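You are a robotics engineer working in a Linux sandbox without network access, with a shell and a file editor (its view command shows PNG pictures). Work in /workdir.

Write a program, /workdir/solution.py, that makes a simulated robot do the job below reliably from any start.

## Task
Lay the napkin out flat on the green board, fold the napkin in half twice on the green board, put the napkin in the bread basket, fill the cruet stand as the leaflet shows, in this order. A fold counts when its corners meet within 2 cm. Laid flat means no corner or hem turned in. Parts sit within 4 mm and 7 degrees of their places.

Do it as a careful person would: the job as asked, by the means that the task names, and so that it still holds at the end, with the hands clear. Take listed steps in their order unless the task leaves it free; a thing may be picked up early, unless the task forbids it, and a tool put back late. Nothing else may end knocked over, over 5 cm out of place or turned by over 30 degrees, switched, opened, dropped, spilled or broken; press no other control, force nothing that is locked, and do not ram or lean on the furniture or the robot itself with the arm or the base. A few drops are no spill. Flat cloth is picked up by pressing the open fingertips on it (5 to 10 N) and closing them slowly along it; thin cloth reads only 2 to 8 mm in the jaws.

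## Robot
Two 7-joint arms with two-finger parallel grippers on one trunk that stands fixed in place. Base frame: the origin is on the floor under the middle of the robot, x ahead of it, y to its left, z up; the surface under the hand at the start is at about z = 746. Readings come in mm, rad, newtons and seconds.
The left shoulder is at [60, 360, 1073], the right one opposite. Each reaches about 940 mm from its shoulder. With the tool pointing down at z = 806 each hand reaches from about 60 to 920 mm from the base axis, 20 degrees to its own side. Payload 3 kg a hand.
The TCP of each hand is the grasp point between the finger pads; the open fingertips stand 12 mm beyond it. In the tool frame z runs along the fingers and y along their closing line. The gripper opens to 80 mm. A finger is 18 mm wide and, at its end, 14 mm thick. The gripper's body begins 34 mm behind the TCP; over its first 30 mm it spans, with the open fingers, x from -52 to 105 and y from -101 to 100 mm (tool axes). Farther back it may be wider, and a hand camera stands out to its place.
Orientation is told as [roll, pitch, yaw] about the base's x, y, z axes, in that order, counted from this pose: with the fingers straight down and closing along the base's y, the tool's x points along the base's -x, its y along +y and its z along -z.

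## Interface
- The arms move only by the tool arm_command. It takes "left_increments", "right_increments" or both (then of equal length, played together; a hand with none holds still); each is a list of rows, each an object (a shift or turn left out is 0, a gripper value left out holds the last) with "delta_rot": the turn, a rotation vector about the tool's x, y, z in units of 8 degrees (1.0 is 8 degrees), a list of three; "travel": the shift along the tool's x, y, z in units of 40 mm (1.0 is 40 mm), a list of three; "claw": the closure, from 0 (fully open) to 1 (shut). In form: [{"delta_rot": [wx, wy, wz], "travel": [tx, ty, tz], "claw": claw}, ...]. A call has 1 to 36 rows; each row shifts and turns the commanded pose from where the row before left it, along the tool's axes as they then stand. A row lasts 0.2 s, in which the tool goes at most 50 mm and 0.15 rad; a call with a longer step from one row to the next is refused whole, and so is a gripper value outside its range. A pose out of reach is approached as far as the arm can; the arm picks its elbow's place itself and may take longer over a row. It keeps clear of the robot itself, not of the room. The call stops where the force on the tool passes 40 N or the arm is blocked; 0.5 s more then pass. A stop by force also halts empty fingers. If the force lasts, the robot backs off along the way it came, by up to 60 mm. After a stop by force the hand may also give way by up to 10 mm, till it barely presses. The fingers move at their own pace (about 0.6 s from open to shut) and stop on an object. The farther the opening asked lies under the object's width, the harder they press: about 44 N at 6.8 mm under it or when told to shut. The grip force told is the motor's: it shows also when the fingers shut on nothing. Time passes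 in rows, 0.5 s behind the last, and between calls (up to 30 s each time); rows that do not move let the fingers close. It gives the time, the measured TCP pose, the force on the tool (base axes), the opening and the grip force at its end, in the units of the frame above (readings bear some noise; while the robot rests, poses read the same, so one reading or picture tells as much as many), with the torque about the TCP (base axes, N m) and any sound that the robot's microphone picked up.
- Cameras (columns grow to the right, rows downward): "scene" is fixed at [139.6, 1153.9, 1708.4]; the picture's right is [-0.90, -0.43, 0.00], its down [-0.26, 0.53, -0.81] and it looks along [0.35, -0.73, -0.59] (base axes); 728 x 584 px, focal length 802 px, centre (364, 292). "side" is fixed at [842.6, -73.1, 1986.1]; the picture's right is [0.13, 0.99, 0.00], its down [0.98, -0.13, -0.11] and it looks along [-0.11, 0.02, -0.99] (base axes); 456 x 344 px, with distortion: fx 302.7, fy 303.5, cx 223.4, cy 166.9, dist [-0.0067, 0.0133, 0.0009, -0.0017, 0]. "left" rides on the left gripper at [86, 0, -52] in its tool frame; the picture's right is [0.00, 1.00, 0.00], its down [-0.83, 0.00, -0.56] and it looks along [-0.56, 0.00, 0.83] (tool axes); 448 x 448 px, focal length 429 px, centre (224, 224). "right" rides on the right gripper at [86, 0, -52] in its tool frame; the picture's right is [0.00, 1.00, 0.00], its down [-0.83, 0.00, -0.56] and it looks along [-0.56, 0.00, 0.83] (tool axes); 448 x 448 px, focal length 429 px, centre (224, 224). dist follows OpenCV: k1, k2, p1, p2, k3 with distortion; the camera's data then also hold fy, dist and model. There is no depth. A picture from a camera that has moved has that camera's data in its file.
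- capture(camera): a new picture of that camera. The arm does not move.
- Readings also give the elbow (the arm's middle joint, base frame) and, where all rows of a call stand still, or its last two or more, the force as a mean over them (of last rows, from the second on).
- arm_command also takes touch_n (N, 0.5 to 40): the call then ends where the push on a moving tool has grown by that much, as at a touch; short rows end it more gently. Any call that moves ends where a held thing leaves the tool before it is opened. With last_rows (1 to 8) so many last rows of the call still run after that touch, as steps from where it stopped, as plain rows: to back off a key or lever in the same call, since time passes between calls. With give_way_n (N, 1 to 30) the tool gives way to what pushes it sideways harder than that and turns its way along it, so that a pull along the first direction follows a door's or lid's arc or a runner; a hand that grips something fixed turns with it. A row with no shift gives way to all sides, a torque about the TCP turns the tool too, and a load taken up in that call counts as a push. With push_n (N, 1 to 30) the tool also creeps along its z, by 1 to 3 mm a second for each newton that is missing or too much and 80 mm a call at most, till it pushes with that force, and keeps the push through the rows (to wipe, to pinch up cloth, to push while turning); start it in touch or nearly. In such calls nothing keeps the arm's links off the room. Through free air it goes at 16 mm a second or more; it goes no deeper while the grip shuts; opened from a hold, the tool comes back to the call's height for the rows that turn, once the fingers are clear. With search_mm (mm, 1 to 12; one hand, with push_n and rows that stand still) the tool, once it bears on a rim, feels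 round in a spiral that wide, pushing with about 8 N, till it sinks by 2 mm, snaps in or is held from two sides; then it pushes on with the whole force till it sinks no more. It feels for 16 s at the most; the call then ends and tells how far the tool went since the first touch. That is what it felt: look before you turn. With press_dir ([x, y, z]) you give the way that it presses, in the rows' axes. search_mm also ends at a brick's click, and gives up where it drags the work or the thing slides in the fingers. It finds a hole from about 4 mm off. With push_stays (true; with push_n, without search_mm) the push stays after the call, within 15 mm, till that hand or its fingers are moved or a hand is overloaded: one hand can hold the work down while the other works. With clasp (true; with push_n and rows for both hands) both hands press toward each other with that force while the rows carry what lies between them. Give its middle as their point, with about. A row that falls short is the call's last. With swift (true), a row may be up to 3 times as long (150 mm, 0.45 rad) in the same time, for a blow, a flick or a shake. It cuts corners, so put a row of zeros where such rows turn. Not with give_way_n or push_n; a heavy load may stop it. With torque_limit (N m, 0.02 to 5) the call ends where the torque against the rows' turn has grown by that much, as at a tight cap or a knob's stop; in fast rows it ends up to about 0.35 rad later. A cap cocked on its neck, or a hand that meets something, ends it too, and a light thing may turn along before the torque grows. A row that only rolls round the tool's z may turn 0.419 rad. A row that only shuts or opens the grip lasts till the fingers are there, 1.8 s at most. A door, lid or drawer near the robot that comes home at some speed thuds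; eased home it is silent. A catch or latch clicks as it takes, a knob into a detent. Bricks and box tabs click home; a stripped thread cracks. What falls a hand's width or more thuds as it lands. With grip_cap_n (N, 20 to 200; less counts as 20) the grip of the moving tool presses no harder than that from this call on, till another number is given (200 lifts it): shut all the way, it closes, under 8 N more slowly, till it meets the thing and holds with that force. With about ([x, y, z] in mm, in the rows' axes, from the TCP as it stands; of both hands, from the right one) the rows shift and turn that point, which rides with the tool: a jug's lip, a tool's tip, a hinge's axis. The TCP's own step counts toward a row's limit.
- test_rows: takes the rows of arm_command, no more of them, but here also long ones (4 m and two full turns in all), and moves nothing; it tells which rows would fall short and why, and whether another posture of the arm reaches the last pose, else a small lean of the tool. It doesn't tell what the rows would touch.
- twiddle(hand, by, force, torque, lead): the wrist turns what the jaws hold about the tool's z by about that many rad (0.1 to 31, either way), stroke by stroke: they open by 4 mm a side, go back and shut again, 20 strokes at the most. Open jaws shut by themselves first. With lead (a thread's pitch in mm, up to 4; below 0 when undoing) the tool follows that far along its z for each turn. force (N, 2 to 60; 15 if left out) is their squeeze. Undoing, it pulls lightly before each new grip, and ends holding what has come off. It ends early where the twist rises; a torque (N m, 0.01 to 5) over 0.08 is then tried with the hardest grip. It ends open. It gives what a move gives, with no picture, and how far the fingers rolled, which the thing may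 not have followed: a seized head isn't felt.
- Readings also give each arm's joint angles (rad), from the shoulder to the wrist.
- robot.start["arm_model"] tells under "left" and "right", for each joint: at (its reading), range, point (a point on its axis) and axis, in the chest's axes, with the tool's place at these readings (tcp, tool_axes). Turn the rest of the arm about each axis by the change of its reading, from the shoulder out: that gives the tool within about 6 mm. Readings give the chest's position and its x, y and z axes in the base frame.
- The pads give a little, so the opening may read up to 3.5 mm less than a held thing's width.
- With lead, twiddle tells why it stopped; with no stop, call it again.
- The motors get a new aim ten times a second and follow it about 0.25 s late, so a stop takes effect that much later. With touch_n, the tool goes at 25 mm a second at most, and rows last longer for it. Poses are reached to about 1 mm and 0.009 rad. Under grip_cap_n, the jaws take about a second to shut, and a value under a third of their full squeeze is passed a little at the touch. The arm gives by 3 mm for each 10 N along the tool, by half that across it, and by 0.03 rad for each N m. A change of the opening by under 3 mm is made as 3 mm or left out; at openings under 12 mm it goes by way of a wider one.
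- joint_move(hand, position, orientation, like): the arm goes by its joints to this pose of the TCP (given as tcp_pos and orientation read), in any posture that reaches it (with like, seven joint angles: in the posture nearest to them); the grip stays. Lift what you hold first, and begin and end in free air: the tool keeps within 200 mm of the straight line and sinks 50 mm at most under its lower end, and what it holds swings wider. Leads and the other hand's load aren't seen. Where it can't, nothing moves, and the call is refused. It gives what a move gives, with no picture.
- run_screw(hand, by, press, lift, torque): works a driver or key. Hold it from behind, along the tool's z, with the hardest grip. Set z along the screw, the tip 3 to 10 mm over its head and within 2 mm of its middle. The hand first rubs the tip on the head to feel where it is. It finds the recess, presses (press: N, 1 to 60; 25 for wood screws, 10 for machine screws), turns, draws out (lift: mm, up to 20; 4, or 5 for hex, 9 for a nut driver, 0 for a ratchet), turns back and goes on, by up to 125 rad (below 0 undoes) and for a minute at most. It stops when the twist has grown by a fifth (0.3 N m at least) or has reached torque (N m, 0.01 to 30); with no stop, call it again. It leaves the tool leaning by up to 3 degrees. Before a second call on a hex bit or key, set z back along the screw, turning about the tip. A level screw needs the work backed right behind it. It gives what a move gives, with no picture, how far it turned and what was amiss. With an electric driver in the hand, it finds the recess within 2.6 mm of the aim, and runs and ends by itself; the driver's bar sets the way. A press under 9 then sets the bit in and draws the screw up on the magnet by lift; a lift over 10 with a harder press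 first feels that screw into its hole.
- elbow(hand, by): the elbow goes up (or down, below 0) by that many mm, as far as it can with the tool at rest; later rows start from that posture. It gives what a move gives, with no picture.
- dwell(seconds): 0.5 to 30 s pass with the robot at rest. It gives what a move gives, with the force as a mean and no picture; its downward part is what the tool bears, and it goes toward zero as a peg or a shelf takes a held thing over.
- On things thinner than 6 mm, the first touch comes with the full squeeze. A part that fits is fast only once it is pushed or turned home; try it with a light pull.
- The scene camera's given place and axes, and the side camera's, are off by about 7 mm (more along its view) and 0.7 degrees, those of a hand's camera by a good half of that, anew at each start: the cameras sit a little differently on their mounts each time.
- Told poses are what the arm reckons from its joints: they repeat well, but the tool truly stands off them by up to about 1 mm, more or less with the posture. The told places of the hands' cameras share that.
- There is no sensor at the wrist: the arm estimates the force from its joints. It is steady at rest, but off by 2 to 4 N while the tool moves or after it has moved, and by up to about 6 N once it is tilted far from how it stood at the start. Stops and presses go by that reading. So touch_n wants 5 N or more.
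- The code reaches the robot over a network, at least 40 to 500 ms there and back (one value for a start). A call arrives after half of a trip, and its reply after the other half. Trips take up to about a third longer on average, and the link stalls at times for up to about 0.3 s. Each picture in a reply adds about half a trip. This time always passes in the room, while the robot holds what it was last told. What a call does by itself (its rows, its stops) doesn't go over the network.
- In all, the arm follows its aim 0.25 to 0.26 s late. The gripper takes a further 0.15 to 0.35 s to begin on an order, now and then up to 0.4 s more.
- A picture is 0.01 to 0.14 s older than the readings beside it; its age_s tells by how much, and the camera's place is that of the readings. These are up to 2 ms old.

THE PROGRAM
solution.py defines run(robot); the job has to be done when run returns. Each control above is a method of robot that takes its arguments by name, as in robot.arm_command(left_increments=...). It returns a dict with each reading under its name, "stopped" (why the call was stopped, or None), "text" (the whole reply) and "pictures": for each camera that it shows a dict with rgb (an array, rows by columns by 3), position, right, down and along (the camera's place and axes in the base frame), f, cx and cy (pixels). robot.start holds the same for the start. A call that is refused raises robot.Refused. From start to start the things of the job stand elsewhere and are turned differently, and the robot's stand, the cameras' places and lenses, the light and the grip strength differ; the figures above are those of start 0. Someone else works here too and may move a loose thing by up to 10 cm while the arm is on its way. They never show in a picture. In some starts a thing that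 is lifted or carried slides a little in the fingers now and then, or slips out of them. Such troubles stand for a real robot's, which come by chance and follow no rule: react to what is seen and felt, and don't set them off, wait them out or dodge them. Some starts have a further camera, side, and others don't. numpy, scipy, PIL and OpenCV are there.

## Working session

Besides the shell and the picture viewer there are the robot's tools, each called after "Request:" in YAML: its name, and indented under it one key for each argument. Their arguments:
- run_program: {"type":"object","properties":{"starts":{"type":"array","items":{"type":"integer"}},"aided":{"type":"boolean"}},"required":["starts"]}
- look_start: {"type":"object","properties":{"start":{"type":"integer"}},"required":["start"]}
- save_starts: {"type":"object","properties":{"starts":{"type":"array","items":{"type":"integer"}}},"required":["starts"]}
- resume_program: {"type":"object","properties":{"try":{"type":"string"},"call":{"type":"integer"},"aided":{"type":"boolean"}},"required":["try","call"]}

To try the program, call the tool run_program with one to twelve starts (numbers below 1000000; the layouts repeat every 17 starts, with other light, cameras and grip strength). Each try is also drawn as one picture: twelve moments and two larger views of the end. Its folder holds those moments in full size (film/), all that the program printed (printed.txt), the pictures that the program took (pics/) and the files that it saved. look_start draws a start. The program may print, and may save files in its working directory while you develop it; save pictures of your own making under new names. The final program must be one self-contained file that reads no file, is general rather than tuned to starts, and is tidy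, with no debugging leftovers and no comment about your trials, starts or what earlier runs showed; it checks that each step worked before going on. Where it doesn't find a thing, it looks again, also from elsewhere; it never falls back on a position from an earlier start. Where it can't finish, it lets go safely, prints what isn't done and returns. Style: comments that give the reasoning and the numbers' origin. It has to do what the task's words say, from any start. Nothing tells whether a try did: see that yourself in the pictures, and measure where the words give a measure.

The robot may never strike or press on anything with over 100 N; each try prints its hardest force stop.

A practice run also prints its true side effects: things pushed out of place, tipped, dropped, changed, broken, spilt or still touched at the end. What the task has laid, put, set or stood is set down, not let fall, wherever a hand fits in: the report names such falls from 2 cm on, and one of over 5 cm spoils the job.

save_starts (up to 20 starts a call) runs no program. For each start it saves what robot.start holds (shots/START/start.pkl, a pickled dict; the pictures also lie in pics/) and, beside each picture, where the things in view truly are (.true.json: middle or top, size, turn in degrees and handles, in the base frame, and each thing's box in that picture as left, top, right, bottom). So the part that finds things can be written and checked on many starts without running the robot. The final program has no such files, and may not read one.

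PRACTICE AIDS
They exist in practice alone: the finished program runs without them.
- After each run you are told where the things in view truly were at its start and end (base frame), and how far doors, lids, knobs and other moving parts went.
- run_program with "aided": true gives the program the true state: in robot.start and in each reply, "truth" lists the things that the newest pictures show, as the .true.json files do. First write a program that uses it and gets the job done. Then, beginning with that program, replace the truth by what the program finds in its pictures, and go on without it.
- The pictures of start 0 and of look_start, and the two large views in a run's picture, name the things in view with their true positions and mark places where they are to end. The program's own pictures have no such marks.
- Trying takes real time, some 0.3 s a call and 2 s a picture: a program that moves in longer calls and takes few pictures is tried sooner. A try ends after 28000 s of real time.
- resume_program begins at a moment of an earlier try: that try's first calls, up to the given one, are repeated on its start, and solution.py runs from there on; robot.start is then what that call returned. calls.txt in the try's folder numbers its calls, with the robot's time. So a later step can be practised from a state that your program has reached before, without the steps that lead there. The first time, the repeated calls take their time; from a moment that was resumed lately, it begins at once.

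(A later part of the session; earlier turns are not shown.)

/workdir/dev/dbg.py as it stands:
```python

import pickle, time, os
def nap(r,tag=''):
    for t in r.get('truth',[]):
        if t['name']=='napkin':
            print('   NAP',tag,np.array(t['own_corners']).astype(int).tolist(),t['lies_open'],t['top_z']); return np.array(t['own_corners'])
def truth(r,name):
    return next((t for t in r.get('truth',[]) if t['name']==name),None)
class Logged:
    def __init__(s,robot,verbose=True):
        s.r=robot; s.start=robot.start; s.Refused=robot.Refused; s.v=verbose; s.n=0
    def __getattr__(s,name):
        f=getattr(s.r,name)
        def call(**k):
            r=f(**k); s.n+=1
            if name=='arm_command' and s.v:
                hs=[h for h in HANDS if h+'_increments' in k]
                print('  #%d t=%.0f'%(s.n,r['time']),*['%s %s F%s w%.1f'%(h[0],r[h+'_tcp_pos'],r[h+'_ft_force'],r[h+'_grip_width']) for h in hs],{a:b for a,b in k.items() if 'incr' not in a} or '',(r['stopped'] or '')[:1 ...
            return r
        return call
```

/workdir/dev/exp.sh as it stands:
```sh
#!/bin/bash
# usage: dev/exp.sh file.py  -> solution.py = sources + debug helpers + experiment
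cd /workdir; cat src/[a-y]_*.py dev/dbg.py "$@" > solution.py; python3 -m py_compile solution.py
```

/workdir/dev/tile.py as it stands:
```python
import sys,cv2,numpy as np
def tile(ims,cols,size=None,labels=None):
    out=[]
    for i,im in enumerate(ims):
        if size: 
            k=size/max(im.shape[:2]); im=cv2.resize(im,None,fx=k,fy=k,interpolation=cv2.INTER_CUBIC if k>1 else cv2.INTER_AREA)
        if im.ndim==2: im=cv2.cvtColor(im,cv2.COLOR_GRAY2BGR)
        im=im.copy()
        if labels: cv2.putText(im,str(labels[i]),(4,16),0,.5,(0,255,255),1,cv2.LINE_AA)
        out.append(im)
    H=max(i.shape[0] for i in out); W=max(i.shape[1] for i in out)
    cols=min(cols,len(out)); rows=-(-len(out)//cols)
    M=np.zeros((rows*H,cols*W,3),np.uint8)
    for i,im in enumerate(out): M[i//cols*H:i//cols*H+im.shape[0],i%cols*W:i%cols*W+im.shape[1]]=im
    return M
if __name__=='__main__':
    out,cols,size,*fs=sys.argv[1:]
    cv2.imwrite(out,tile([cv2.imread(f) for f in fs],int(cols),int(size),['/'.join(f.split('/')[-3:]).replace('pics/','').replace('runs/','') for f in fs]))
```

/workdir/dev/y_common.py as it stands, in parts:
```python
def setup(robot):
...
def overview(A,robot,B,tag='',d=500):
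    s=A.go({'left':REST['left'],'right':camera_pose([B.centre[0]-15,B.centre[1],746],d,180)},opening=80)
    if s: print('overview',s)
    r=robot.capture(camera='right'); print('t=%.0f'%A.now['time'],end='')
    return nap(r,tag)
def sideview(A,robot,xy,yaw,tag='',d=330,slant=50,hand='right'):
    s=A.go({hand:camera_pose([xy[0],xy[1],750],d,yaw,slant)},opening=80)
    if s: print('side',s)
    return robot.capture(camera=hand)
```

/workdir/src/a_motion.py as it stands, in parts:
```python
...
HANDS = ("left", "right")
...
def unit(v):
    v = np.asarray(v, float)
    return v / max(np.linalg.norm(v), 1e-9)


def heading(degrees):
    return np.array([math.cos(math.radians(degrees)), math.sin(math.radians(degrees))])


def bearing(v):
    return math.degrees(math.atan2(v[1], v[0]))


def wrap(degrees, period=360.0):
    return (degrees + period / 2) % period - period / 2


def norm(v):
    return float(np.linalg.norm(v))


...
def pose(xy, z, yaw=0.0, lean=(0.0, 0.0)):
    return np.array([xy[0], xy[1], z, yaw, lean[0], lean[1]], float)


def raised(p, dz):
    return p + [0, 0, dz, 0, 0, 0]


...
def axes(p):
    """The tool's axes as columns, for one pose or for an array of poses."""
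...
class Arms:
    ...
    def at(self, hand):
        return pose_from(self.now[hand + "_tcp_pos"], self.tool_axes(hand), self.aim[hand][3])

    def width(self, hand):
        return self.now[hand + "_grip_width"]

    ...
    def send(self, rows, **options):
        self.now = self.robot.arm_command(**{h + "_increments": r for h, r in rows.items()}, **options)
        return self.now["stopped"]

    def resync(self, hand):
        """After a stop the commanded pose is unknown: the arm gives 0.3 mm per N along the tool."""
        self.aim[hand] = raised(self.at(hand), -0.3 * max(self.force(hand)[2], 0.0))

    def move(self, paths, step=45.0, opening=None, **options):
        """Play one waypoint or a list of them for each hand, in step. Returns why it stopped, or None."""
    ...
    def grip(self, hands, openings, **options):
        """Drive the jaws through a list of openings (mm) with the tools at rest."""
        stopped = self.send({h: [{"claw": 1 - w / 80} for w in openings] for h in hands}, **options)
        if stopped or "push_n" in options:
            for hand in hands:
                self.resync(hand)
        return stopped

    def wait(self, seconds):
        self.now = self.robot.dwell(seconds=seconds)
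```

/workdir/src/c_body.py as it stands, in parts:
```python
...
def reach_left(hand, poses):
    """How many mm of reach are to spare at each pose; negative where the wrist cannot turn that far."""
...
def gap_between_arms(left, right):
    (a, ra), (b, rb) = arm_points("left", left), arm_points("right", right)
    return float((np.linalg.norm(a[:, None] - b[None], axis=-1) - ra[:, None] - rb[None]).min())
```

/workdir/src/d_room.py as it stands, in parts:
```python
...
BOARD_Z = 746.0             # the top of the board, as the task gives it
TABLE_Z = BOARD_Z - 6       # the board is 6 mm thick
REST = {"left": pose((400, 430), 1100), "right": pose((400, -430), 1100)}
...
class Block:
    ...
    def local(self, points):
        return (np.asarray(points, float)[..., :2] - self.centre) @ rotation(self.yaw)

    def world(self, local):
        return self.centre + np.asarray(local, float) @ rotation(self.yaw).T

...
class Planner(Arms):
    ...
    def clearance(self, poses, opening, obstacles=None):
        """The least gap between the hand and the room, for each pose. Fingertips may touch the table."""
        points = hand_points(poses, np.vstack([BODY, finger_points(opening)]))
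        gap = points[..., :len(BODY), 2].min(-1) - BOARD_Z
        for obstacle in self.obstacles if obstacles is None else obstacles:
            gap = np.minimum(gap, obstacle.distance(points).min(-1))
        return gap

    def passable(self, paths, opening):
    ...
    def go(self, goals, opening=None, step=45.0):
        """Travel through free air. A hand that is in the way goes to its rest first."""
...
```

View /workdir/view/a.png

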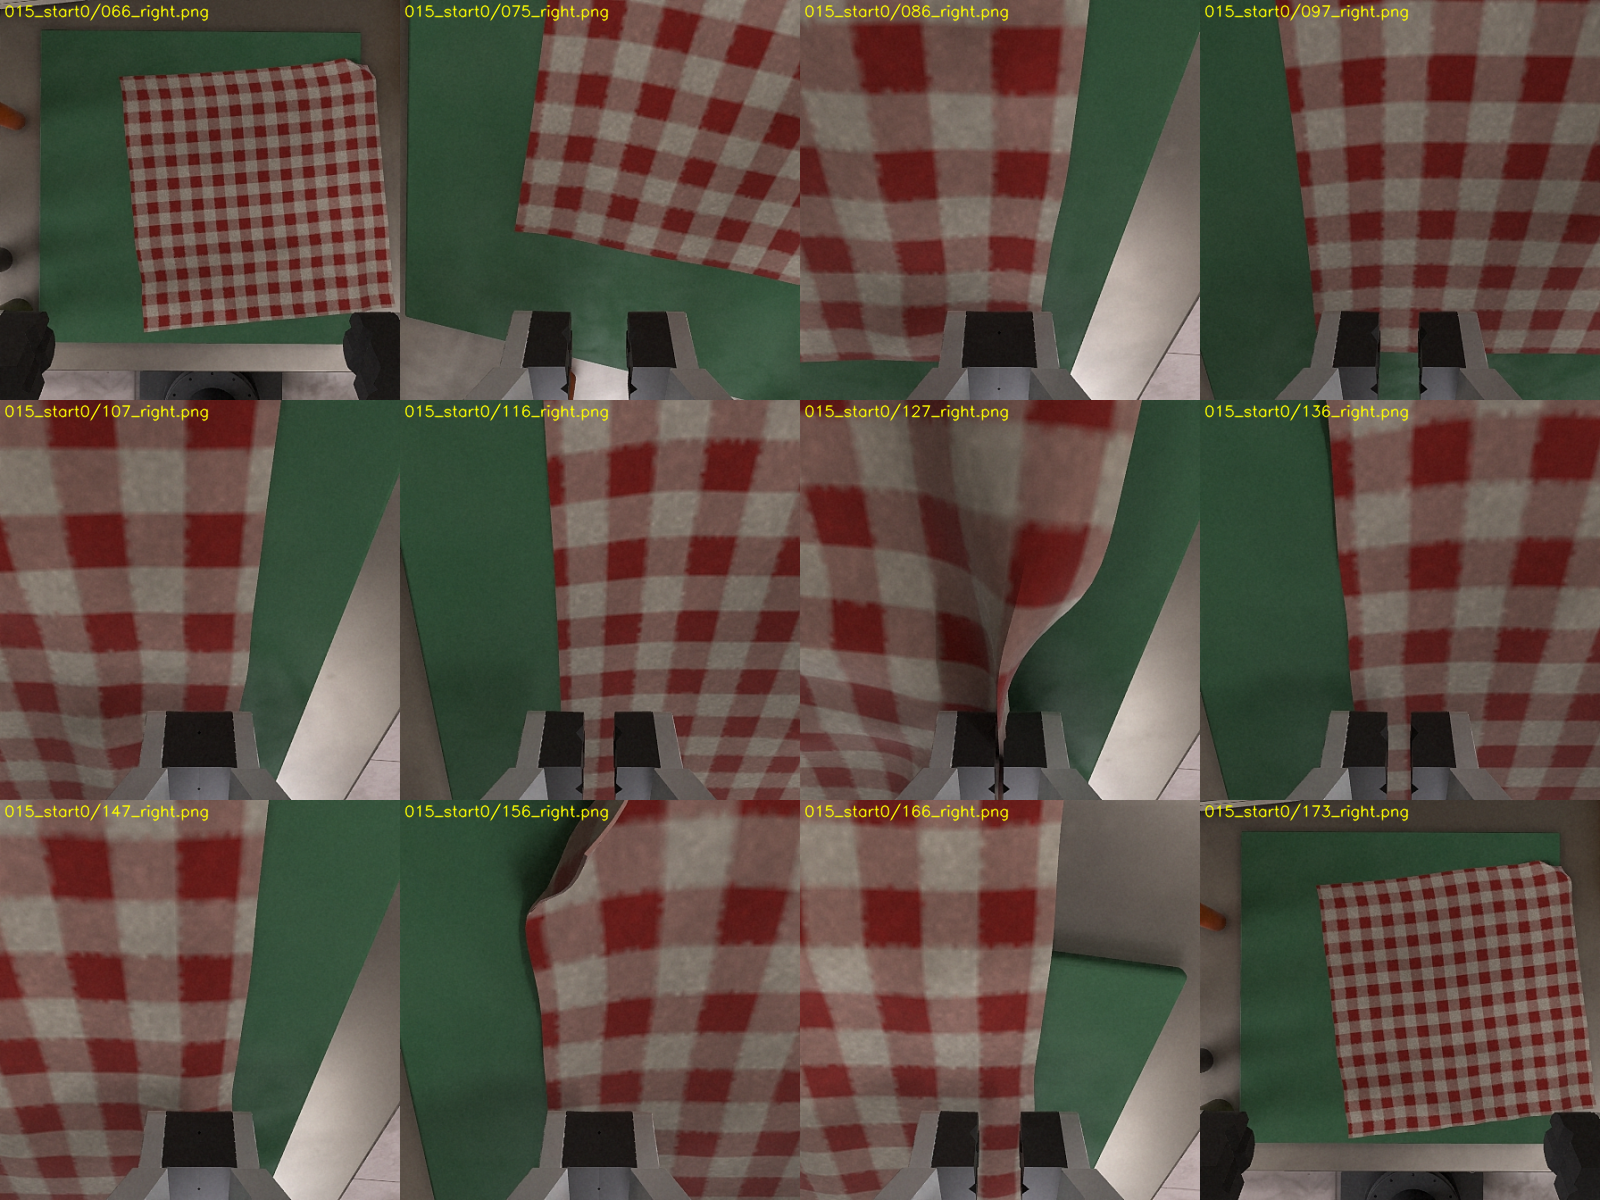

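```bash
cd /workdir; cat >> dev/y_common.py <<'E'
def close_rows(A,h,w,op,n,share):
    """share: how much of op/2 the tool travels along w while closing"""
    t=axes(A.aim[h]).T@np.r_[w,0]*(share*op/2/n/40)
    rows=[{'claw':1-op/80}]*2+[{'claw':1-x/80,'travel':t.tolist()} for x in np.linspace(op,0,n+1)[1:]]+[{'claw':1}]*2
    return rows
E
cat > dev/y2.py <<'E'
def run(robot):
    robot=Logged(robot,0); A,B=setup(robot)
    A.go({'left':REST['left']})
    h='right'
    tests=[(1,2,0.2,6,36,7,1),(1,2,0.4,6,44,7,1),(1,2,0.6,6,56,7,1),(1,2,0.8,6,36,10,1),(1,0,0.2,6,44,10,1),(1,0,0.4,0,44,7,0),(1,0,0.6,6,44,7,0),(1,0,0.8,6,36,10,0),(1,1,0,8,36,7,1),(0,0,0,8,30,7,1)]
    K=nap(robot.capture(camera='scene'))[:,:2]
    for i,(a,b,s,over,op,push,share) in enumerate(tests):
        if a==b: w=unit(K[(a+2)%4]-K[a]) if a==0 else unit(unit(K[0]-K[1])+unit(K[2]-K[1]))
        else: w=unit(K[2-b]-K[1])
        if a==0: A.go({h:REST[h]}); h='left'
        xy=K[a]+(K[b]-K[a])*s+w*(over+op/2)
        p=pose(xy,759,wrap(bearing(w)-90-(60 if h=='right' else -60),180)+(60 if h=='right' else -60))
        r=A.go({h:raised(p,45)},opening=op); A.move({h:raised(p,3)},step=20)
        t0=A.now['time']
        A.send({h:close_rows(A,h,w,op,10,share)},push_n=push,grip_cap_n=20); A.resync(h)
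        w0=A.width(h); z=A.at(h)[2]; t0=A.now['time']-t0
        A.move({h:raised(A.aim[h],25)},step=15); w1=A.width(h)
        robot.capture(camera=h)
        A.move({h:raised(A.aim[h],-18)},step=15); A.grip([h],[15,op+5,op+5]); A.move({h:raised(A.aim[h],40)},step=25)
        K2=np.array(truth(robot.capture(camera='scene'),'napkin')['own_corners'])[:,:2]
        print(tests[i],r,'->',w0,w1,'z %.1f t %.1f'%(z,t0),'shift',(K2-K).mean(0)); K=K2
    overview(A,robot,B)
E
dev/exp.sh dev/y_common.py dev/y2.py
```

```text
(no output)
```

Request:
resume_program:
  try: "009_start0"
  call: 46
  aided: true

```text
start 0: the program ran to its end; ended at 241 s after 96 calls; force stops 0; side effects: none; picture: runs/016_start0/film.png
truly, at the start (base frame, mm): napkin middle [586.0, -309.0, 758.0], its own corners [[638.0, -295.0, 740.0], [674.0, -344.0, 762.0], [602.0, -392.0, 778.0], [512.0, -215.0, 741.0]], 29% lying open; green board top [645.0, 40.0, 746.0], turned 90.0 degrees; bread basket top [860.0, -352.0, 745.0], turned -89.0 degrees; cruet stand middle [739.0, 482.0, 796.0], turned -112.0 degrees; oil cruet middle [476.0, 279.0, 810.0], turned -132.0 degrees; chilli oil bottle middle [731.0, 284.0, 789.0], turned -150.0 degrees; vinegar cruet middle [606.0, 373.0, 810.0], turned -104.0 degrees; salt shaker middle [603.0, 552.0, 773.0], turned 129.0 degrees; toothpick holder middle [612.0, 479.0, 771.0], turned -154.0 degrees; pepper shaker middle [548.0, 302.0, 773.0], turned 99.0 degrees; cruet stand leaflet middle [965.0, 375.0, 873.0], turned -84.0 degrees
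truly, at the end (base frame, mm): napkin middle [634.0, -3.0, 748.0], its own corners [[777.0, 169.0, 747.0], [491.0, 81.0, 747.0], [473.0, -170.0, 747.0], [793.0, -134.0, 767.0]], 89% lying open; green board top [645.0, 40.0, 746.0], turned 90.0 degrees; bread basket top [860.0, -352.0, 745.0], turned -89.0 degrees; cruet stand middle [739.0, 482.0, 796.0], turned -112.0 degrees; oil cruet middle [476.0, 279.0, 810.0], turned -132.0 degrees; chilli oil bottle middle [731.0, 284.0, 789.0], turned -150.0 degrees; vinegar cruet middle [606.0, 373.0, 810.0], turned -104.0 degrees; salt shaker middle [603.0, 552.0, 773.0], turned 129.0 degrees; toothpick holder middle [612.0, 479.0, 771.0], turned -154.0 degrees; pepper shaker middle [548.0, 302.0, 773.0], turned 99.0 degrees
   NAP  [[788, 147, 747], [455, 112, 747], [488, -221, 741], [799, -168, 766]] 0.98 766.0
(1, 2, 0.2, 6, 36, 7, 1) None -> 1.8 1.8 z 759.7 t 3.6 shift [1.25 3.  ]
(1, 2, 0.4, 6, 44, 7, 1) None -> 2.0 2.0 z 759.4 t 3.8 shift [0.   0.75]
(1, 2, 0.6, 6, 56, 7, 1) None -> 3.5 2.2 z 759.4 t 3.5 shift [-5.75  5.5 ]
(1, 2, 0.8, 6, 36, 10, 1) None -> 0.0 0.0 z 759.5 t 3.6 shift [1.  0.5]
(1, 0, 0.2, 6, 44, 10, 1) None -> 2.0 2.0 z 759.5 t 4.1 shift [-2. -1.]
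(1, 0, 0.4, 0, 44, 7, 0) None -> 2.0 2.0 z 759.6 t 10.7 shift [3.5  0.75]
(1, 0, 0.6, 6, 44, 7, 0) None -> 2.0 2.0 z 759.5 t 9.9 shift [ 1.  13.5]
(1, 0, 0.8, 6, 36, 10, 0) the right hand fell short by 17 mm -> 31.9 31.9 z 791.2 t 1.8 shift [0. 0.]
(1, 1, 0, 8, 36, 7, 1) None -> 2.0 2.0 z 759.9 t 4.0 shift [ 2. -2.]
(0, 0, 0, 8, 30, 7, 1) None -> 0.0 0.0 z 759.7 t 4.2 shift [ 0. -2.]
t=240   NAP  [[777, 169, 747], [491, 81, 747], [473, -170, 747], [793, -134, 767]] 0.89 777.0
```

```bash
cd /workdir; python3 dev/tile.py view/a.png 4 330 $(ls runs/016_start0/pics/*{right,left}.png | grep -v /000_ | sort | tail -11)
```

```text
(no output)
```

View /workdir/view/a.png

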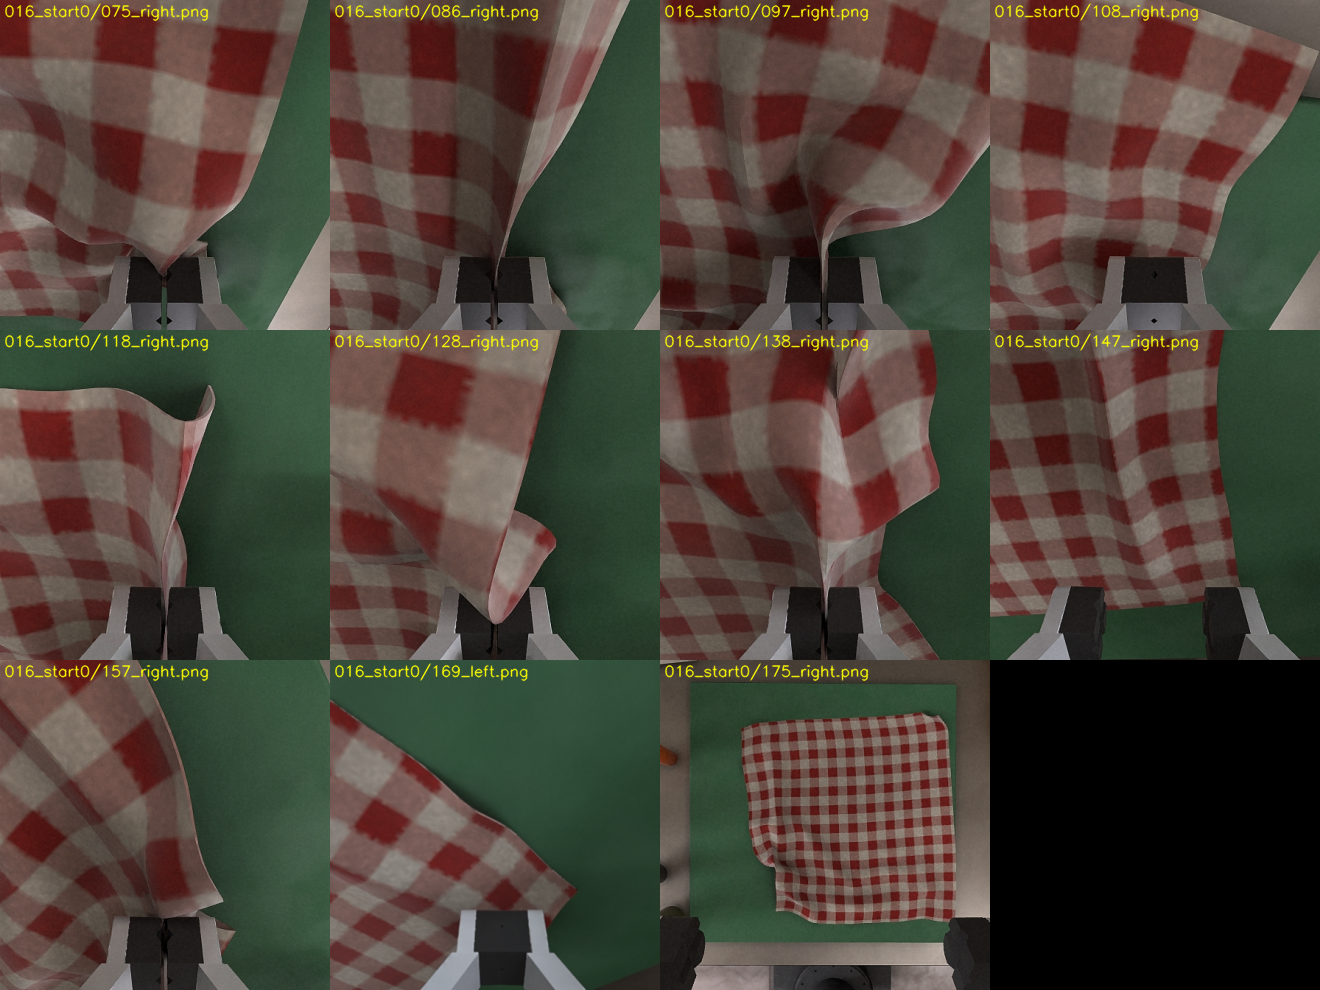

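```bash
cd /workdir; cat > src/g_handle.py <<'E'


# ----------------------------------------------------------------------------- handling cloth

PINCH_OPENING = 44.0    # a shorter span of flat cloth does not buckle: the fingers just slide over it
PINCH_OVERLAP = 7.0     # the outer fingertip (14 mm thick) stands half on the cloth
FINGERTIP = 13.5        # the TCP's height when the fingertips rest on one layer


def backed(p, distance):
    """The pose drawn back along its own fingers."""
    return p - np.r_[axes(p)[:, 2] * distance, 0, 0, 0]


class Pinch:
    """Where and how a hand takes the cloth: `inward` points from the outer finger to the inner one."""

    def __init__(self, p, inward, cost):
        self.pose, self.inward, self.cost = p, inward, cost


class Cloth:
    """The moves that take, carry and lay down cloth."""

    def __init__(self, arms, board):
        self.arms, self.board = arms, board

    def surface(self, xy):
        return BOARD_Z if np.all(np.abs(self.board.local(xy)) < self.board.half) else TABLE_Z

    def feasible(self, hand, poses, opening):
        good = reach_left(hand, poses) > 10
        if good.any():
            good[good] = self.arms.clearance(poses[good], opening) > 6
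        return good

    def pinches(self, hand, spots, opening=PINCH_OPENING):
        """All ways to pinch at one of the spots (edge point, inward direction, cost), the best first."""
        found = []
        for edge, inward, cost in spots:
            xy = edge + inward * (PINCH_OVERLAP + opening / 2)
            for half_turns, lean in itertools.product((-2, -1, 0, 1), (0, 8, -8, 16, -16, 24, -24, 32, -32)):
                yaw = wrap(bearing(inward) - 90, 180) + 180 * half_turns
                p = pose(xy, self.surface(xy) + FINGERTIP, yaw, heading(yaw) * lean)
                found.append(Pinch(p, inward, cost + 1.5 * abs(lean)))
        good = self.feasible(hand, np.array([f.pose for f in found]), opening)
        return sorted(itertools.compress(found, good), key=lambda f: f.cost)

    def holds(self, hand, xy, z, yaw, lean=(0.0, 0.0), opening=PINCH_OPENING):
        """Poses (with their costs) that hold the cloth at a point, as near as can be to a wanted attitude."""
        turns = (0, 12, -12, 25, -25, 40, -40, 60, -60, 90, -90)
        leans = [(0, 0)] + [heading(a) * k for k in (11, 22, 33) for a in range(0, 360, 45)]
        found = [(0.5 * abs(t) + norm(extra), pose(xy, z, yaw + t, np.add(lean, extra))) for t in turns for extra in leans]
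        good = self.feasible(hand, np.array([p for _, p in found]), opening)
        return sorted(itertools.compress(found, good), key=lambda f: f[0])

    def take(self, pinches, opening=PINCH_OPENING):
        """Press the fingertips on and close them. The tools follow, so that the inner fingers stay put."""
        arms = self.arms
        if (arms.go({h: backed(p.pose, 50) for h, p in pinches.items()}, opening) or
                arms.move({h: backed(p.pose, 3) for h, p in pinches.items()}, step=20)):
            return False
        rows = {}
        for hand, pinch in pinches.items():
            follow = (axes(pinch.pose).T @ np.r_[pinch.inward, 0] * opening / 2 / 10 / 40).tolist()
            closing = [{"claw": 1 - w / 80, "travel": follow} for w in np.linspace(opening, 0, 11)[1:]]
            rows[hand] = [{"claw": 1 - opening / 80}] * 2 + closing + [{"claw": 1.0}] * 2
        arms.send(rows, push_n=7, grip_cap_n=20)
        for hand in pinches:
            arms.resync(hand)
        return all(self.holding(hand) for hand in pinches)

    def holding(self, hand):
        return 0.5 < self.arms.width(hand) < 20
E
cat > dev/y3.py <<'E'
def corner_spots(tip,e1,e2,prefer):
    """closing from along e1 (prefer=-45) to along e2 (+45)"""
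    diag=unit(e1+e2); s=np.sign(e1[0]*e2[1]-e1[1]*e2[0]); out=[]
    for phi in (-45,-30,-15,0,15,30,45):
        d=heading(bearing(diag)+s*phi); n=heading(bearing(d)-90*s*np.sign(phi))
        out.append((tip+n*11*abs(phi)/45,d,abs(phi-prefer)*.5))
    return out
def pair_plan(C,spots,ends,z,lean=(0,0),keep=False):
    """spots: hand->spots; ends: hand->xy"""
    mid={h:spots[h][len(spots[h])//2][0] for h in HANDS}; best={}
    for h,o in (HANDS,HANDS[::-1]):
        s=bearing(mid[o]-mid[h]); rho=wrap(bearing(ends[o]-ends[h])-s); L=[]
        for p in C.pinches(h,spots[h])[:8]:
            delta=rho+wrap(s-p.pose[3],180)
            L+=[(p.cost+c,p,q) for c,q in C.holds(h,ends[h],z,p.pose[3]+delta,lean)[:4]]
        best[h]=sorted(L,key=lambda x:x[0])[:14]
    for a,b in sorted(itertools.product(best['left'],best['right']),key=lambda ab:ab[0][0]+ab[1][0]):
        if gap_between_arms(a[1].pose,b[1].pose)>10 and gap_between_arms(a[2],b[2])>10:
            print('plan',a[0],a[1].pose.round(),a[2].round(),b[0],b[1].pose.round(),b[2].round())
            return {'left':a[1],'right':b[1]},{'left':a[2],'right':b[2]}
    print('no plan',len(best['left']),len(best['right'])); raise SystemExit
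def run(robot):
    robot=Logged(robot,0); A,B=setup(robot); C=Cloth(A,B)
    K=overview(A,robot,B)[:,:2]
    sp=lambda i,j,k:corner_spots(K[i],unit(K[j]-K[i]),unit(K[k]-K[i]),0)
    ends={'left':B.world((-140,-18+140)),'right':B.world((-140,-18-140))}
    P,Q=pair_plan(C,{'left':sp(1,0,2),'right':sp(2,3,1)},ends,764)
    print(C.take(P),[A.width(h) for h in HANDS])
    half=norm(A.at('left')[:2]-A.at('right')[:2])/2; print('half',half)
    def at(h,u,z,k,lean=0):
        p=Q[h].copy(); p[:2]=B.world((u,-18+half*(1 if h=='left' else -1))); p[2]=z; p[4:]=p[4:]*k+[lean,0]; return p
    def path(*w): return {h:[at(h,*x) for x in w] for h in HANDS}
    print(A.move({h:raised(A.aim[h],30) for h in HANDS},step=15))
    print(A.move(path((-80,950,0),(60,1080,0,15),(175,1090,0,30)),step=35))
    nap(robot.capture(camera='scene'),'hang')
    print(A.move(path((140,1050,0,30),(-50,850,1,8),(-110,780,1),(-140,764,1)),step=30))
    nap(robot.capture(camera='scene'),'laid'); robot.capture(camera='right'); robot.capture(camera='left')
    A.grip(HANDS,[20,44,44])
    A.move({h:raised(A.aim[h],50) for h in HANDS},step=25)
    overview(A,robot,B)
    sideview(A,robot,B.centre,60)
E
dev/exp.sh dev/y_common.py dev/y3.py
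```

```text
(no output)
```

Request:
resume_program:
  try: "009_start0"
  call: 46
  aided: true

```text
start 0: the program ran to its end; ended at 115 s after 19 calls; force stops 0; side effects: none; picture: runs/017_start0/film.png
truly, at the start (base frame, mm): napkin middle [586.0, -309.0, 758.0], its own corners [[638.0, -295.0, 740.0], [674.0, -344.0, 762.0], [602.0, -392.0, 778.0], [512.0, -215.0, 741.0]], 29% lying open; green board top [645.0, 40.0, 746.0], turned 90.0 degrees; bread basket top [860.0, -352.0, 745.0], turned -89.0 degrees; cruet stand middle [739.0, 482.0, 796.0], turned -112.0 degrees; oil cruet middle [476.0, 279.0, 810.0], turned -132.0 degrees; chilli oil bottle middle [731.0, 284.0, 789.0], turned -150.0 degrees; vinegar cruet middle [606.0, 373.0, 810.0], turned -104.0 degrees; salt shaker middle [603.0, 552.0, 773.0], turned 129.0 degrees; toothpick holder middle [612.0, 479.0, 771.0], turned -154.0 degrees; pepper shaker middle [548.0, 302.0, 773.0], turned 99.0 degrees; cruet stand leaflet middle [965.0, 375.0, 873.0], turned -84.0 degrees
truly, at the end (base frame, mm): napkin middle [677.0, 144.0, 757.0], its own corners [[773.0, 133.0, 767.0], [483.0, 160.0, 747.0], [755.0, 8.0, 747.0], [747.0, 103.0, 748.0]], 41% lying open; green board top [645.0, 40.0, 746.0], turned 90.0 degrees; bread basket top [860.0, -352.0, 745.0], turned -89.0 degrees; cruet stand middle [739.0, 482.0, 796.0], turned -112.0 degrees; oil cruet middle [476.0, 279.0, 810.0], turned -132.0 degrees; chilli oil bottle middle [731.0, 284.0, 789.0], turned -150.0 degrees; vinegar cruet middle [606.0, 373.0, 810.0], turned -104.0 degrees; salt shaker middle [603.0, 552.0, 773.0], turned 129.0 degrees; toothpick holder middle [612.0, 479.0, 771.0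], turned -154.0 degrees; pepper shaker middle [548.0, 302.0, 773.0], turned 99.0 degrees; bread basket middle [860.0, -352.0, 760.0], turned -89.0 degrees
t=82   NAP  [[788, 147, 747], [455, 112, 747], [488, -221, 741], [799, -168, 766]] 0.98 766.0
plan 17.0 [477.  94. 760.  51.   0.   0.] [505. 162. 764.  78.  -8.   8.] 0.0 [ 506. -198.  754.  143.   -0.    0.] [ 505. -118.  764.   90.    0.    0.]
False [2.2, 0.0]
half 130.80344987805174
None
None
   NAP hang [[864, 143, 808], [825, 154, 1067], [833, 45, 801], [804, 105, 766]] 0.16 1088.0
None
   NAP laid [[772, 131, 769], [495, 157, 747], [754, 8, 747], [747, 104, 747]] 0.41 798.0
t=110   NAP  [[773, 133, 767], [483, 160, 747], [755, 8, 747], [747, 103, 748]] 0.41 796.0
```

```bash
cd /workdir; cat > dev/pics.sh <<'E'
#!/bin/bash
# dev/pics.sh run-prefix lastN cols size
cd /workdir; python3 dev/tile.py view/a.png $3 $4 $(ls runs/$1*/pics/*.png | grep -v /000_ | sort | tail -$2)
E
chmod +x dev/pics.sh; dev/pics.sh 017 6 3 450
```

```text
(no output)
```

View /workdir/view/a.png

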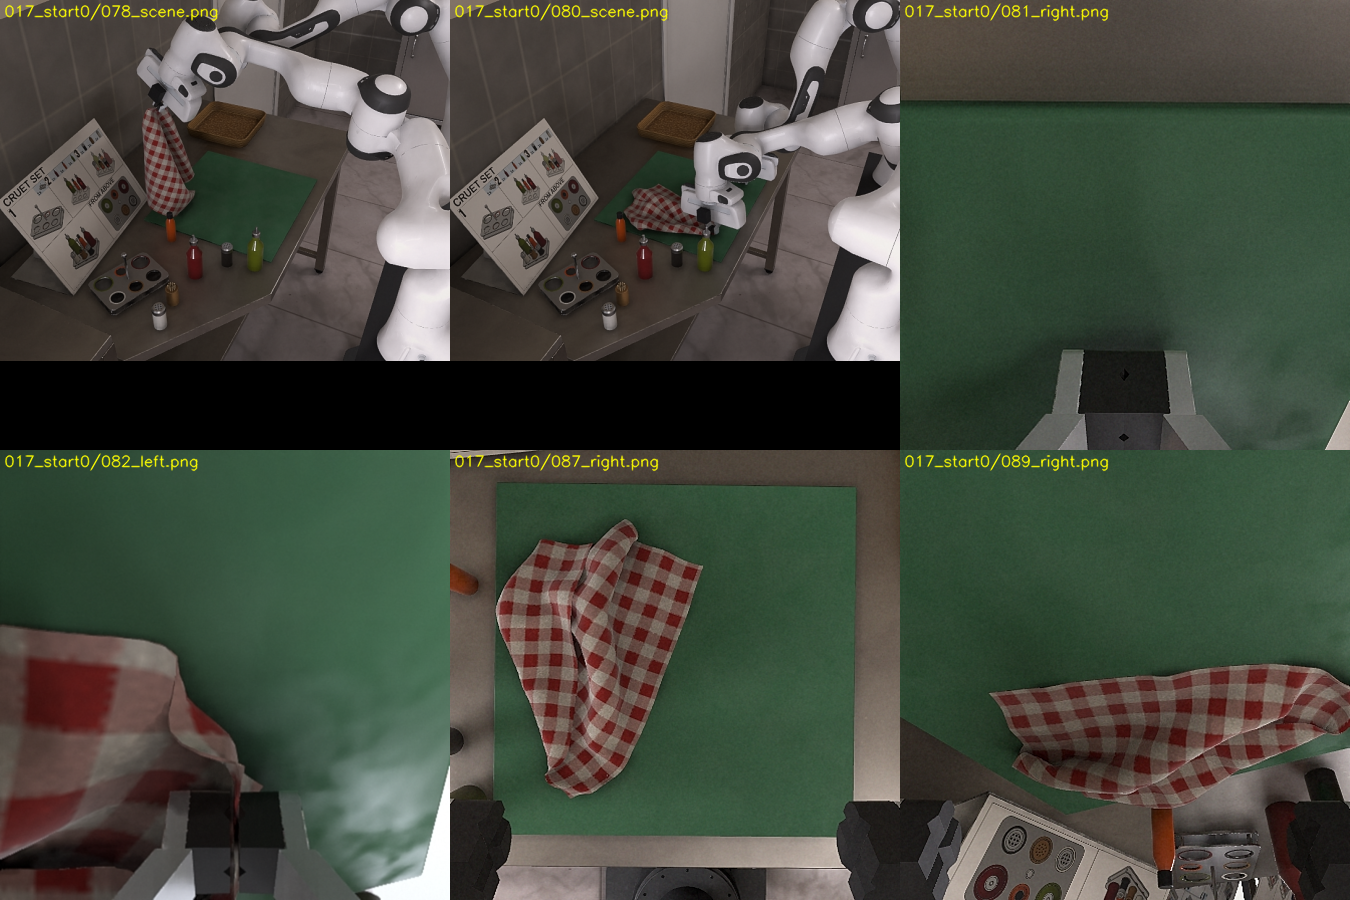

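```bash
cd /workdir; python3 - <<'E'
s=open('dev/y3.py').read()
head=s[:s.index('def run(robot):')]
open('dev/y_pair.py','w').write(head)
open('dev/y3.py','w').write('''
def run(robot):
    robot=Logged(robot,0); A,B=setup(robot); C=Cloth(A,B)
    K=overview(A,robot,B)[:,:2]
    sp=lambda i,j,k:corner_spots(K[i],unit(K[j]-K[i]),unit(K[k]-K[i]),0)
    ends={'left':B.world((-140,-18+140)),'right':B.world((-140,-18-140))}
    P,Q=pair_plan(C,{'left':sp(0,3,1),'right':sp(1,2,0)},ends,764)
    ok=C.take(P); print(ok,[A.width(h) for h in HANDS])
    if not ok: return
    half=norm(A.at('left')[:2]-A.at('right')[:2])/2; print('half',half)
    def at(h,u,z,k,lean=0):
        p=Q[h].copy(); p[:2]=B.world((u,-18+half*(1 if h=='left' else -1))); p[2]=z; p[4:]=p[4:]*k+[lean,0]; return p
    def path(*w): return {h:[at(h,*x) for x in w] for h in HANDS}
    print(A.move({h:raised(A.aim[h],30) for h in HANDS},step=15))
    s={h:A.aim[h] for h in HANDS}; e={h:at(h,20,1100,0,10) for h in HANDS}; W={h:[] for h in HANDS}
    b0=bearing(s['left']-s['right'])
    for t in np.linspace(0,1,7)[1:]:
        m={h:s[h]+(e[h]-s[h])*t for h in HANDS}; mid=(m['left'][:2]+m['right'][:2])/2
        for h,k in zip(HANDS,(1,-1)):
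            m[h][:2]=mid+k*half*heading(b0+wrap(90-b0)*t); m[h][2]=s[h][2]+(1100-s[h][2])*min(1,t*1.5); W[h].append(m[h])
    print(A.passable(W,0),A.move(W,step=35))
    print(A.move(path((175,1090,0,30)),step=35))
    nap(robot.capture(camera='scene'),'hang')
    print(A.move(path((140,1050,0,30),(-50,850,1,8),(-110,780,1),(-140,764,1)),step=30))
    nap(robot.capture(camera='scene'),'laid'); robot.capture(camera='right'); robot.capture(camera='left')
    A.grip(HANDS,[20,44,44])
    A.move({h:raised(A.aim[h],50) for h in HANDS},step=25)
    overview(A,robot,B)
    sideview(A,robot,B.centre,60)
''')
E
dev/exp.sh dev/y_common.py dev/y_pair.py dev/y3.py
```

```text
(no output)
```

Request:
resume_program:
  try: "009_start0"
  call: 46
  aided: true

```text
start 0: the program ran to its end; ended at 123 s after 20 calls; force stops 0; side effects: none; picture: runs/018_start0/film.png
truly, at the start (base frame, mm): napkin middle [586.0, -309.0, 758.0], its own corners [[638.0, -295.0, 740.0], [674.0, -344.0, 762.0], [602.0, -392.0, 778.0], [512.0, -215.0, 741.0]], 29% lying open; green board top [645.0, 40.0, 746.0], turned 90.0 degrees; bread basket top [860.0, -352.0, 745.0], turned -89.0 degrees; cruet stand middle [739.0, 482.0, 796.0], turned -112.0 degrees; oil cruet middle [476.0, 279.0, 810.0], turned -132.0 degrees; chilli oil bottle middle [731.0, 284.0, 789.0], turned -150.0 degrees; vinegar cruet middle [606.0, 373.0, 810.0], turned -104.0 degrees; salt shaker middle [603.0, 552.0, 773.0], turned 129.0 degrees; toothpick holder middle [612.0, 479.0, 771.0], turned -154.0 degrees; pepper shaker middle [548.0, 302.0, 773.0], turned 99.0 degrees; cruet stand leaflet middle [965.0, 375.0, 873.0], turned -84.0 degrees
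truly, at the end (base frame, mm): napkin middle [625.0, 24.0, 747.0], its own corners [[475.0, 182.0, 747.0], [470.0, -122.0, 747.0], [781.0, -152.0, 747.0], [781.0, 175.0, 766.0]], 95% lying open; green board top [645.0, 40.0, 746.0], turned 90.0 degrees; bread basket top [860.0, -352.0, 745.0], turned -89.0 degrees; cruet stand middle [739.0, 482.0, 796.0], turned -112.0 degrees; oil cruet middle [476.0, 279.0, 810.0], turned -132.0 degrees; chilli oil bottle middle [731.0, 284.0, 789.0], turned -150.0 degrees; vinegar cruet middle [606.0, 373.0, 810.0], turned -104.0 degrees; salt shaker middle [603.0, 552.0, 773.0], turned 129.0 degrees; toothpick holder middle [612.0, 479.0, 771.0], turned -154.0 degrees; pepper shaker middle [548.0, 302.0, 773.0], turned 99.0 degrees; bread basket middle [860.0, -352.0, 760.0], turned -89.0 degrees
t=82   NAP  [[788, 147, 747], [455, 112, 747], [488, -221, 741], [799, -168, 766]] 0.98 766.0
plan 17.0 [769. 125. 760. -41.   0.  -0.] [505. 162. 764.  78.  -8.   8.] 0.0 [477.  94. 760.  51.   0.   0.] [ 505. -118.  764.   90.    0.    0.]
True [2.0, 2.2]
half 130.09470588767246
None
True None
None
   NAP hang [[824, 157, 1072], [824, -110, 1070], [812, -141, 787], [857, 177, 802]] 0.13 1095.0
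None
   NAP laid [[499, 159, 747], [496, -109, 747], [781, -151, 747], [784, 176, 766]] 0.89 771.0
t=117   NAP  [[475, 182, 747], [470, -122, 747], [781, -152, 747], [781, 175, 766]] 0.95 766.0
```

```bash
cd /workdir; dev/pics.sh 018 6 3 450
```

```text
(no output)
```

View /workdir/view/a.png

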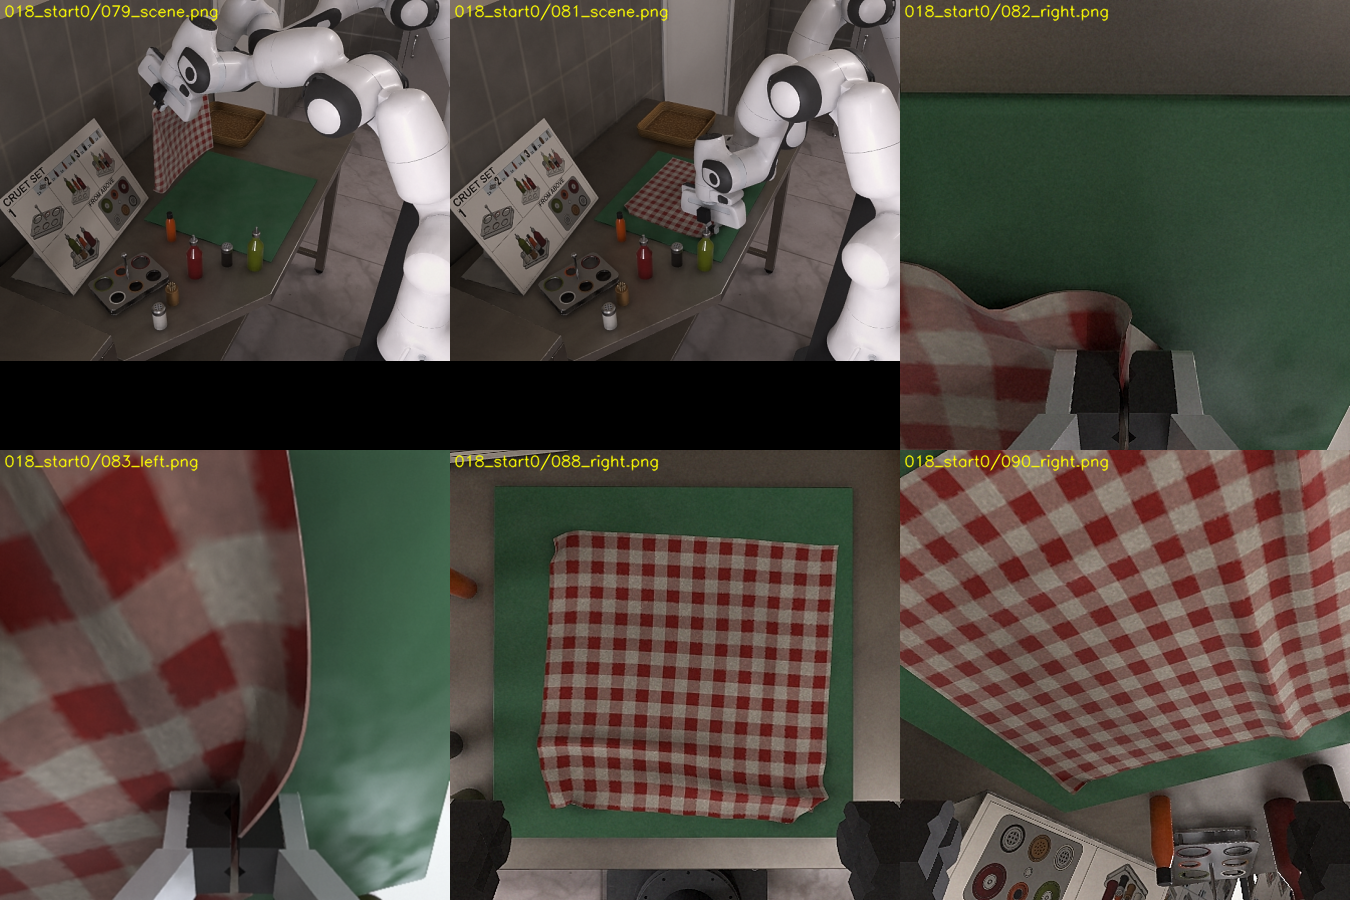

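```bash
cd /workdir; tail -3 runs/018_start0/calls.txt; cat > dev/y4.py <<'E'
def run(robot):
    robot=Logged(robot,0); A,B=setup(robot); C=Cloth(A,B)
    K=nap(robot.capture(camera='scene'))[:,:2]
    h='right'; c=K.mean(0)
    for i,yaw,force in ((1,45,10),(3,135,20),(0,45,20)):
        out=unit(K[i]-c); ideal=c+out*(237 if i==3 else 228)
        if i!=1: yaw=yaw
        sideview(A,robot,K[i],bearing(out)+90 if i!=3 else -20,d=170,slant=45) if i==1 else None
        print(A.go({h:pose(ideal-out*70,800,yaw)},opening=0))
        A.move({h:[pose(ideal-out*70,762,yaw),pose(ideal-out*22,761.5,yaw)]},step=12)
        A.grip([h],[0]*15,push_n=force)
        nap(robot.capture(camera='scene'),'pressed')
        A.move({h:raised(A.aim[h],50)},step=25)
        nap(robot.capture(camera='scene'),'after t=%.0f'%A.now['time'])
        sideview(A,robot,K[i],bearing(out)+90 if i!=3 else -20,d=170,slant=45) if i==1 else None
    overview(A,robot,B)
    A.wait(10)
    overview(A,robot,B)
E
dev/exp.sh dev/y_common.py dev/y_pair.py dev/y4.py
```

```text
64 117.6 s capture
65 122.5 s arm_command
66 122.8 s capture
```

Request:
resume_program:
  try: "018_start0"
  call: 66
  aided: true

```text
start 0: the program ran to its end; ended at 182 s after 29 calls; force stops 0; side effects: none; picture: runs/019_start0/film.png
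truly, at the start (base frame, mm): napkin middle [586.0, -309.0, 758.0], its own corners [[638.0, -295.0, 740.0], [674.0, -344.0, 762.0], [602.0, -392.0, 778.0], [512.0, -215.0, 741.0]], 29% lying open; green board top [645.0, 40.0, 746.0], turned 90.0 degrees; bread basket top [860.0, -352.0, 745.0], turned -89.0 degrees; cruet stand middle [739.0, 482.0, 796.0], turned -112.0 degrees; oil cruet middle [476.0, 279.0, 810.0], turned -132.0 degrees; chilli oil bottle middle [731.0, 284.0, 789.0], turned -150.0 degrees; vinegar cruet middle [606.0, 373.0, 810.0], turned -104.0 degrees; salt shaker middle [603.0, 552.0, 773.0], turned 129.0 degrees; toothpick holder middle [612.0, 479.0, 771.0], turned -154.0 degrees; pepper shaker middle [548.0, 302.0, 773.0], turned 99.0 degrees; cruet stand leaflet middle [965.0, 375.0, 873.0], turned -84.0 degrees
truly, at the end (base frame, mm): napkin middle [624.0, 24.0, 747.0], its own corners [[469.0, 190.0, 747.0], [451.0, -131.0, 749.0], [781.0, -152.0, 747.0], [782.0, 175.0, 766.0]], 98% lying open; green board top [645.0, 40.0, 746.0], turned 90.0 degrees; bread basket top [860.0, -352.0, 745.0], turned -89.0 degrees; cruet stand middle [739.0, 482.0, 796.0], turned -112.0 degrees; oil cruet middle [476.0, 279.0, 810.0], turned -132.0 degrees; chilli oil bottle middle [731.0, 284.0, 789.0], turned -150.0 degrees; vinegar cruet middle [606.0, 373.0, 810.0], turned -104.0 degrees; salt shaker middle [603.0, 552.0, 773.0], turned 129.0 degrees; toothpick holder middle [612.0, 479.0, 771.0], turned -154.0 degrees; pepper shaker middle [548.0, 302.0, 773.0], turned 99.0 degrees
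   NAP  [[475, 182, 747], [470, -122, 747], [781, -152, 747], [781, 175, 766]] 0.95 766.0
None
   NAP pressed [[470, 183, 747], [452, -131, 752], [781, -152, 747], [781, 175, 766]] 0.97 766.0
   NAP after t=140 [[470, 183, 747], [451, -131, 749], [781, -152, 747], [781, 175, 766]] 0.97 766.0
the right hand fell short by 43 mm
   NAP pressed [[470, 183, 747], [451, -131, 749], [781, -152, 747], [781, 175, 766]] 0.97 766.0
   NAP after t=153 [[470, 183, 747], [451, -131, 749], [781, -152, 747], [781, 175, 766]] 0.97 766.0
None
   NAP pressed [[470, 191, 746], [451, -131, 749], [781, -152, 747], [782, 175, 766]] 0.98 766.0
   NAP after t=164 [[469, 190, 747], [451, -131, 749], [781, -152, 747], [782, 175, 766]] 0.98 766.0
t=170   NAP  [[469, 190, 747], [451, -131, 749], [781, -152, 747], [782, 175, 766]] 0.98 766.0
t=182   NAP  [[469, 190, 747], [451, -131, 749], [781, -152, 747], [782, 175, 766]] 0.98 766.0
```

```bash
cd /workdir; python3 dev/tile.py view/a.png 3 450 $(ls runs/019*/pics/*right.png | tail -4 | head -3)
```

```text
(no output)
```

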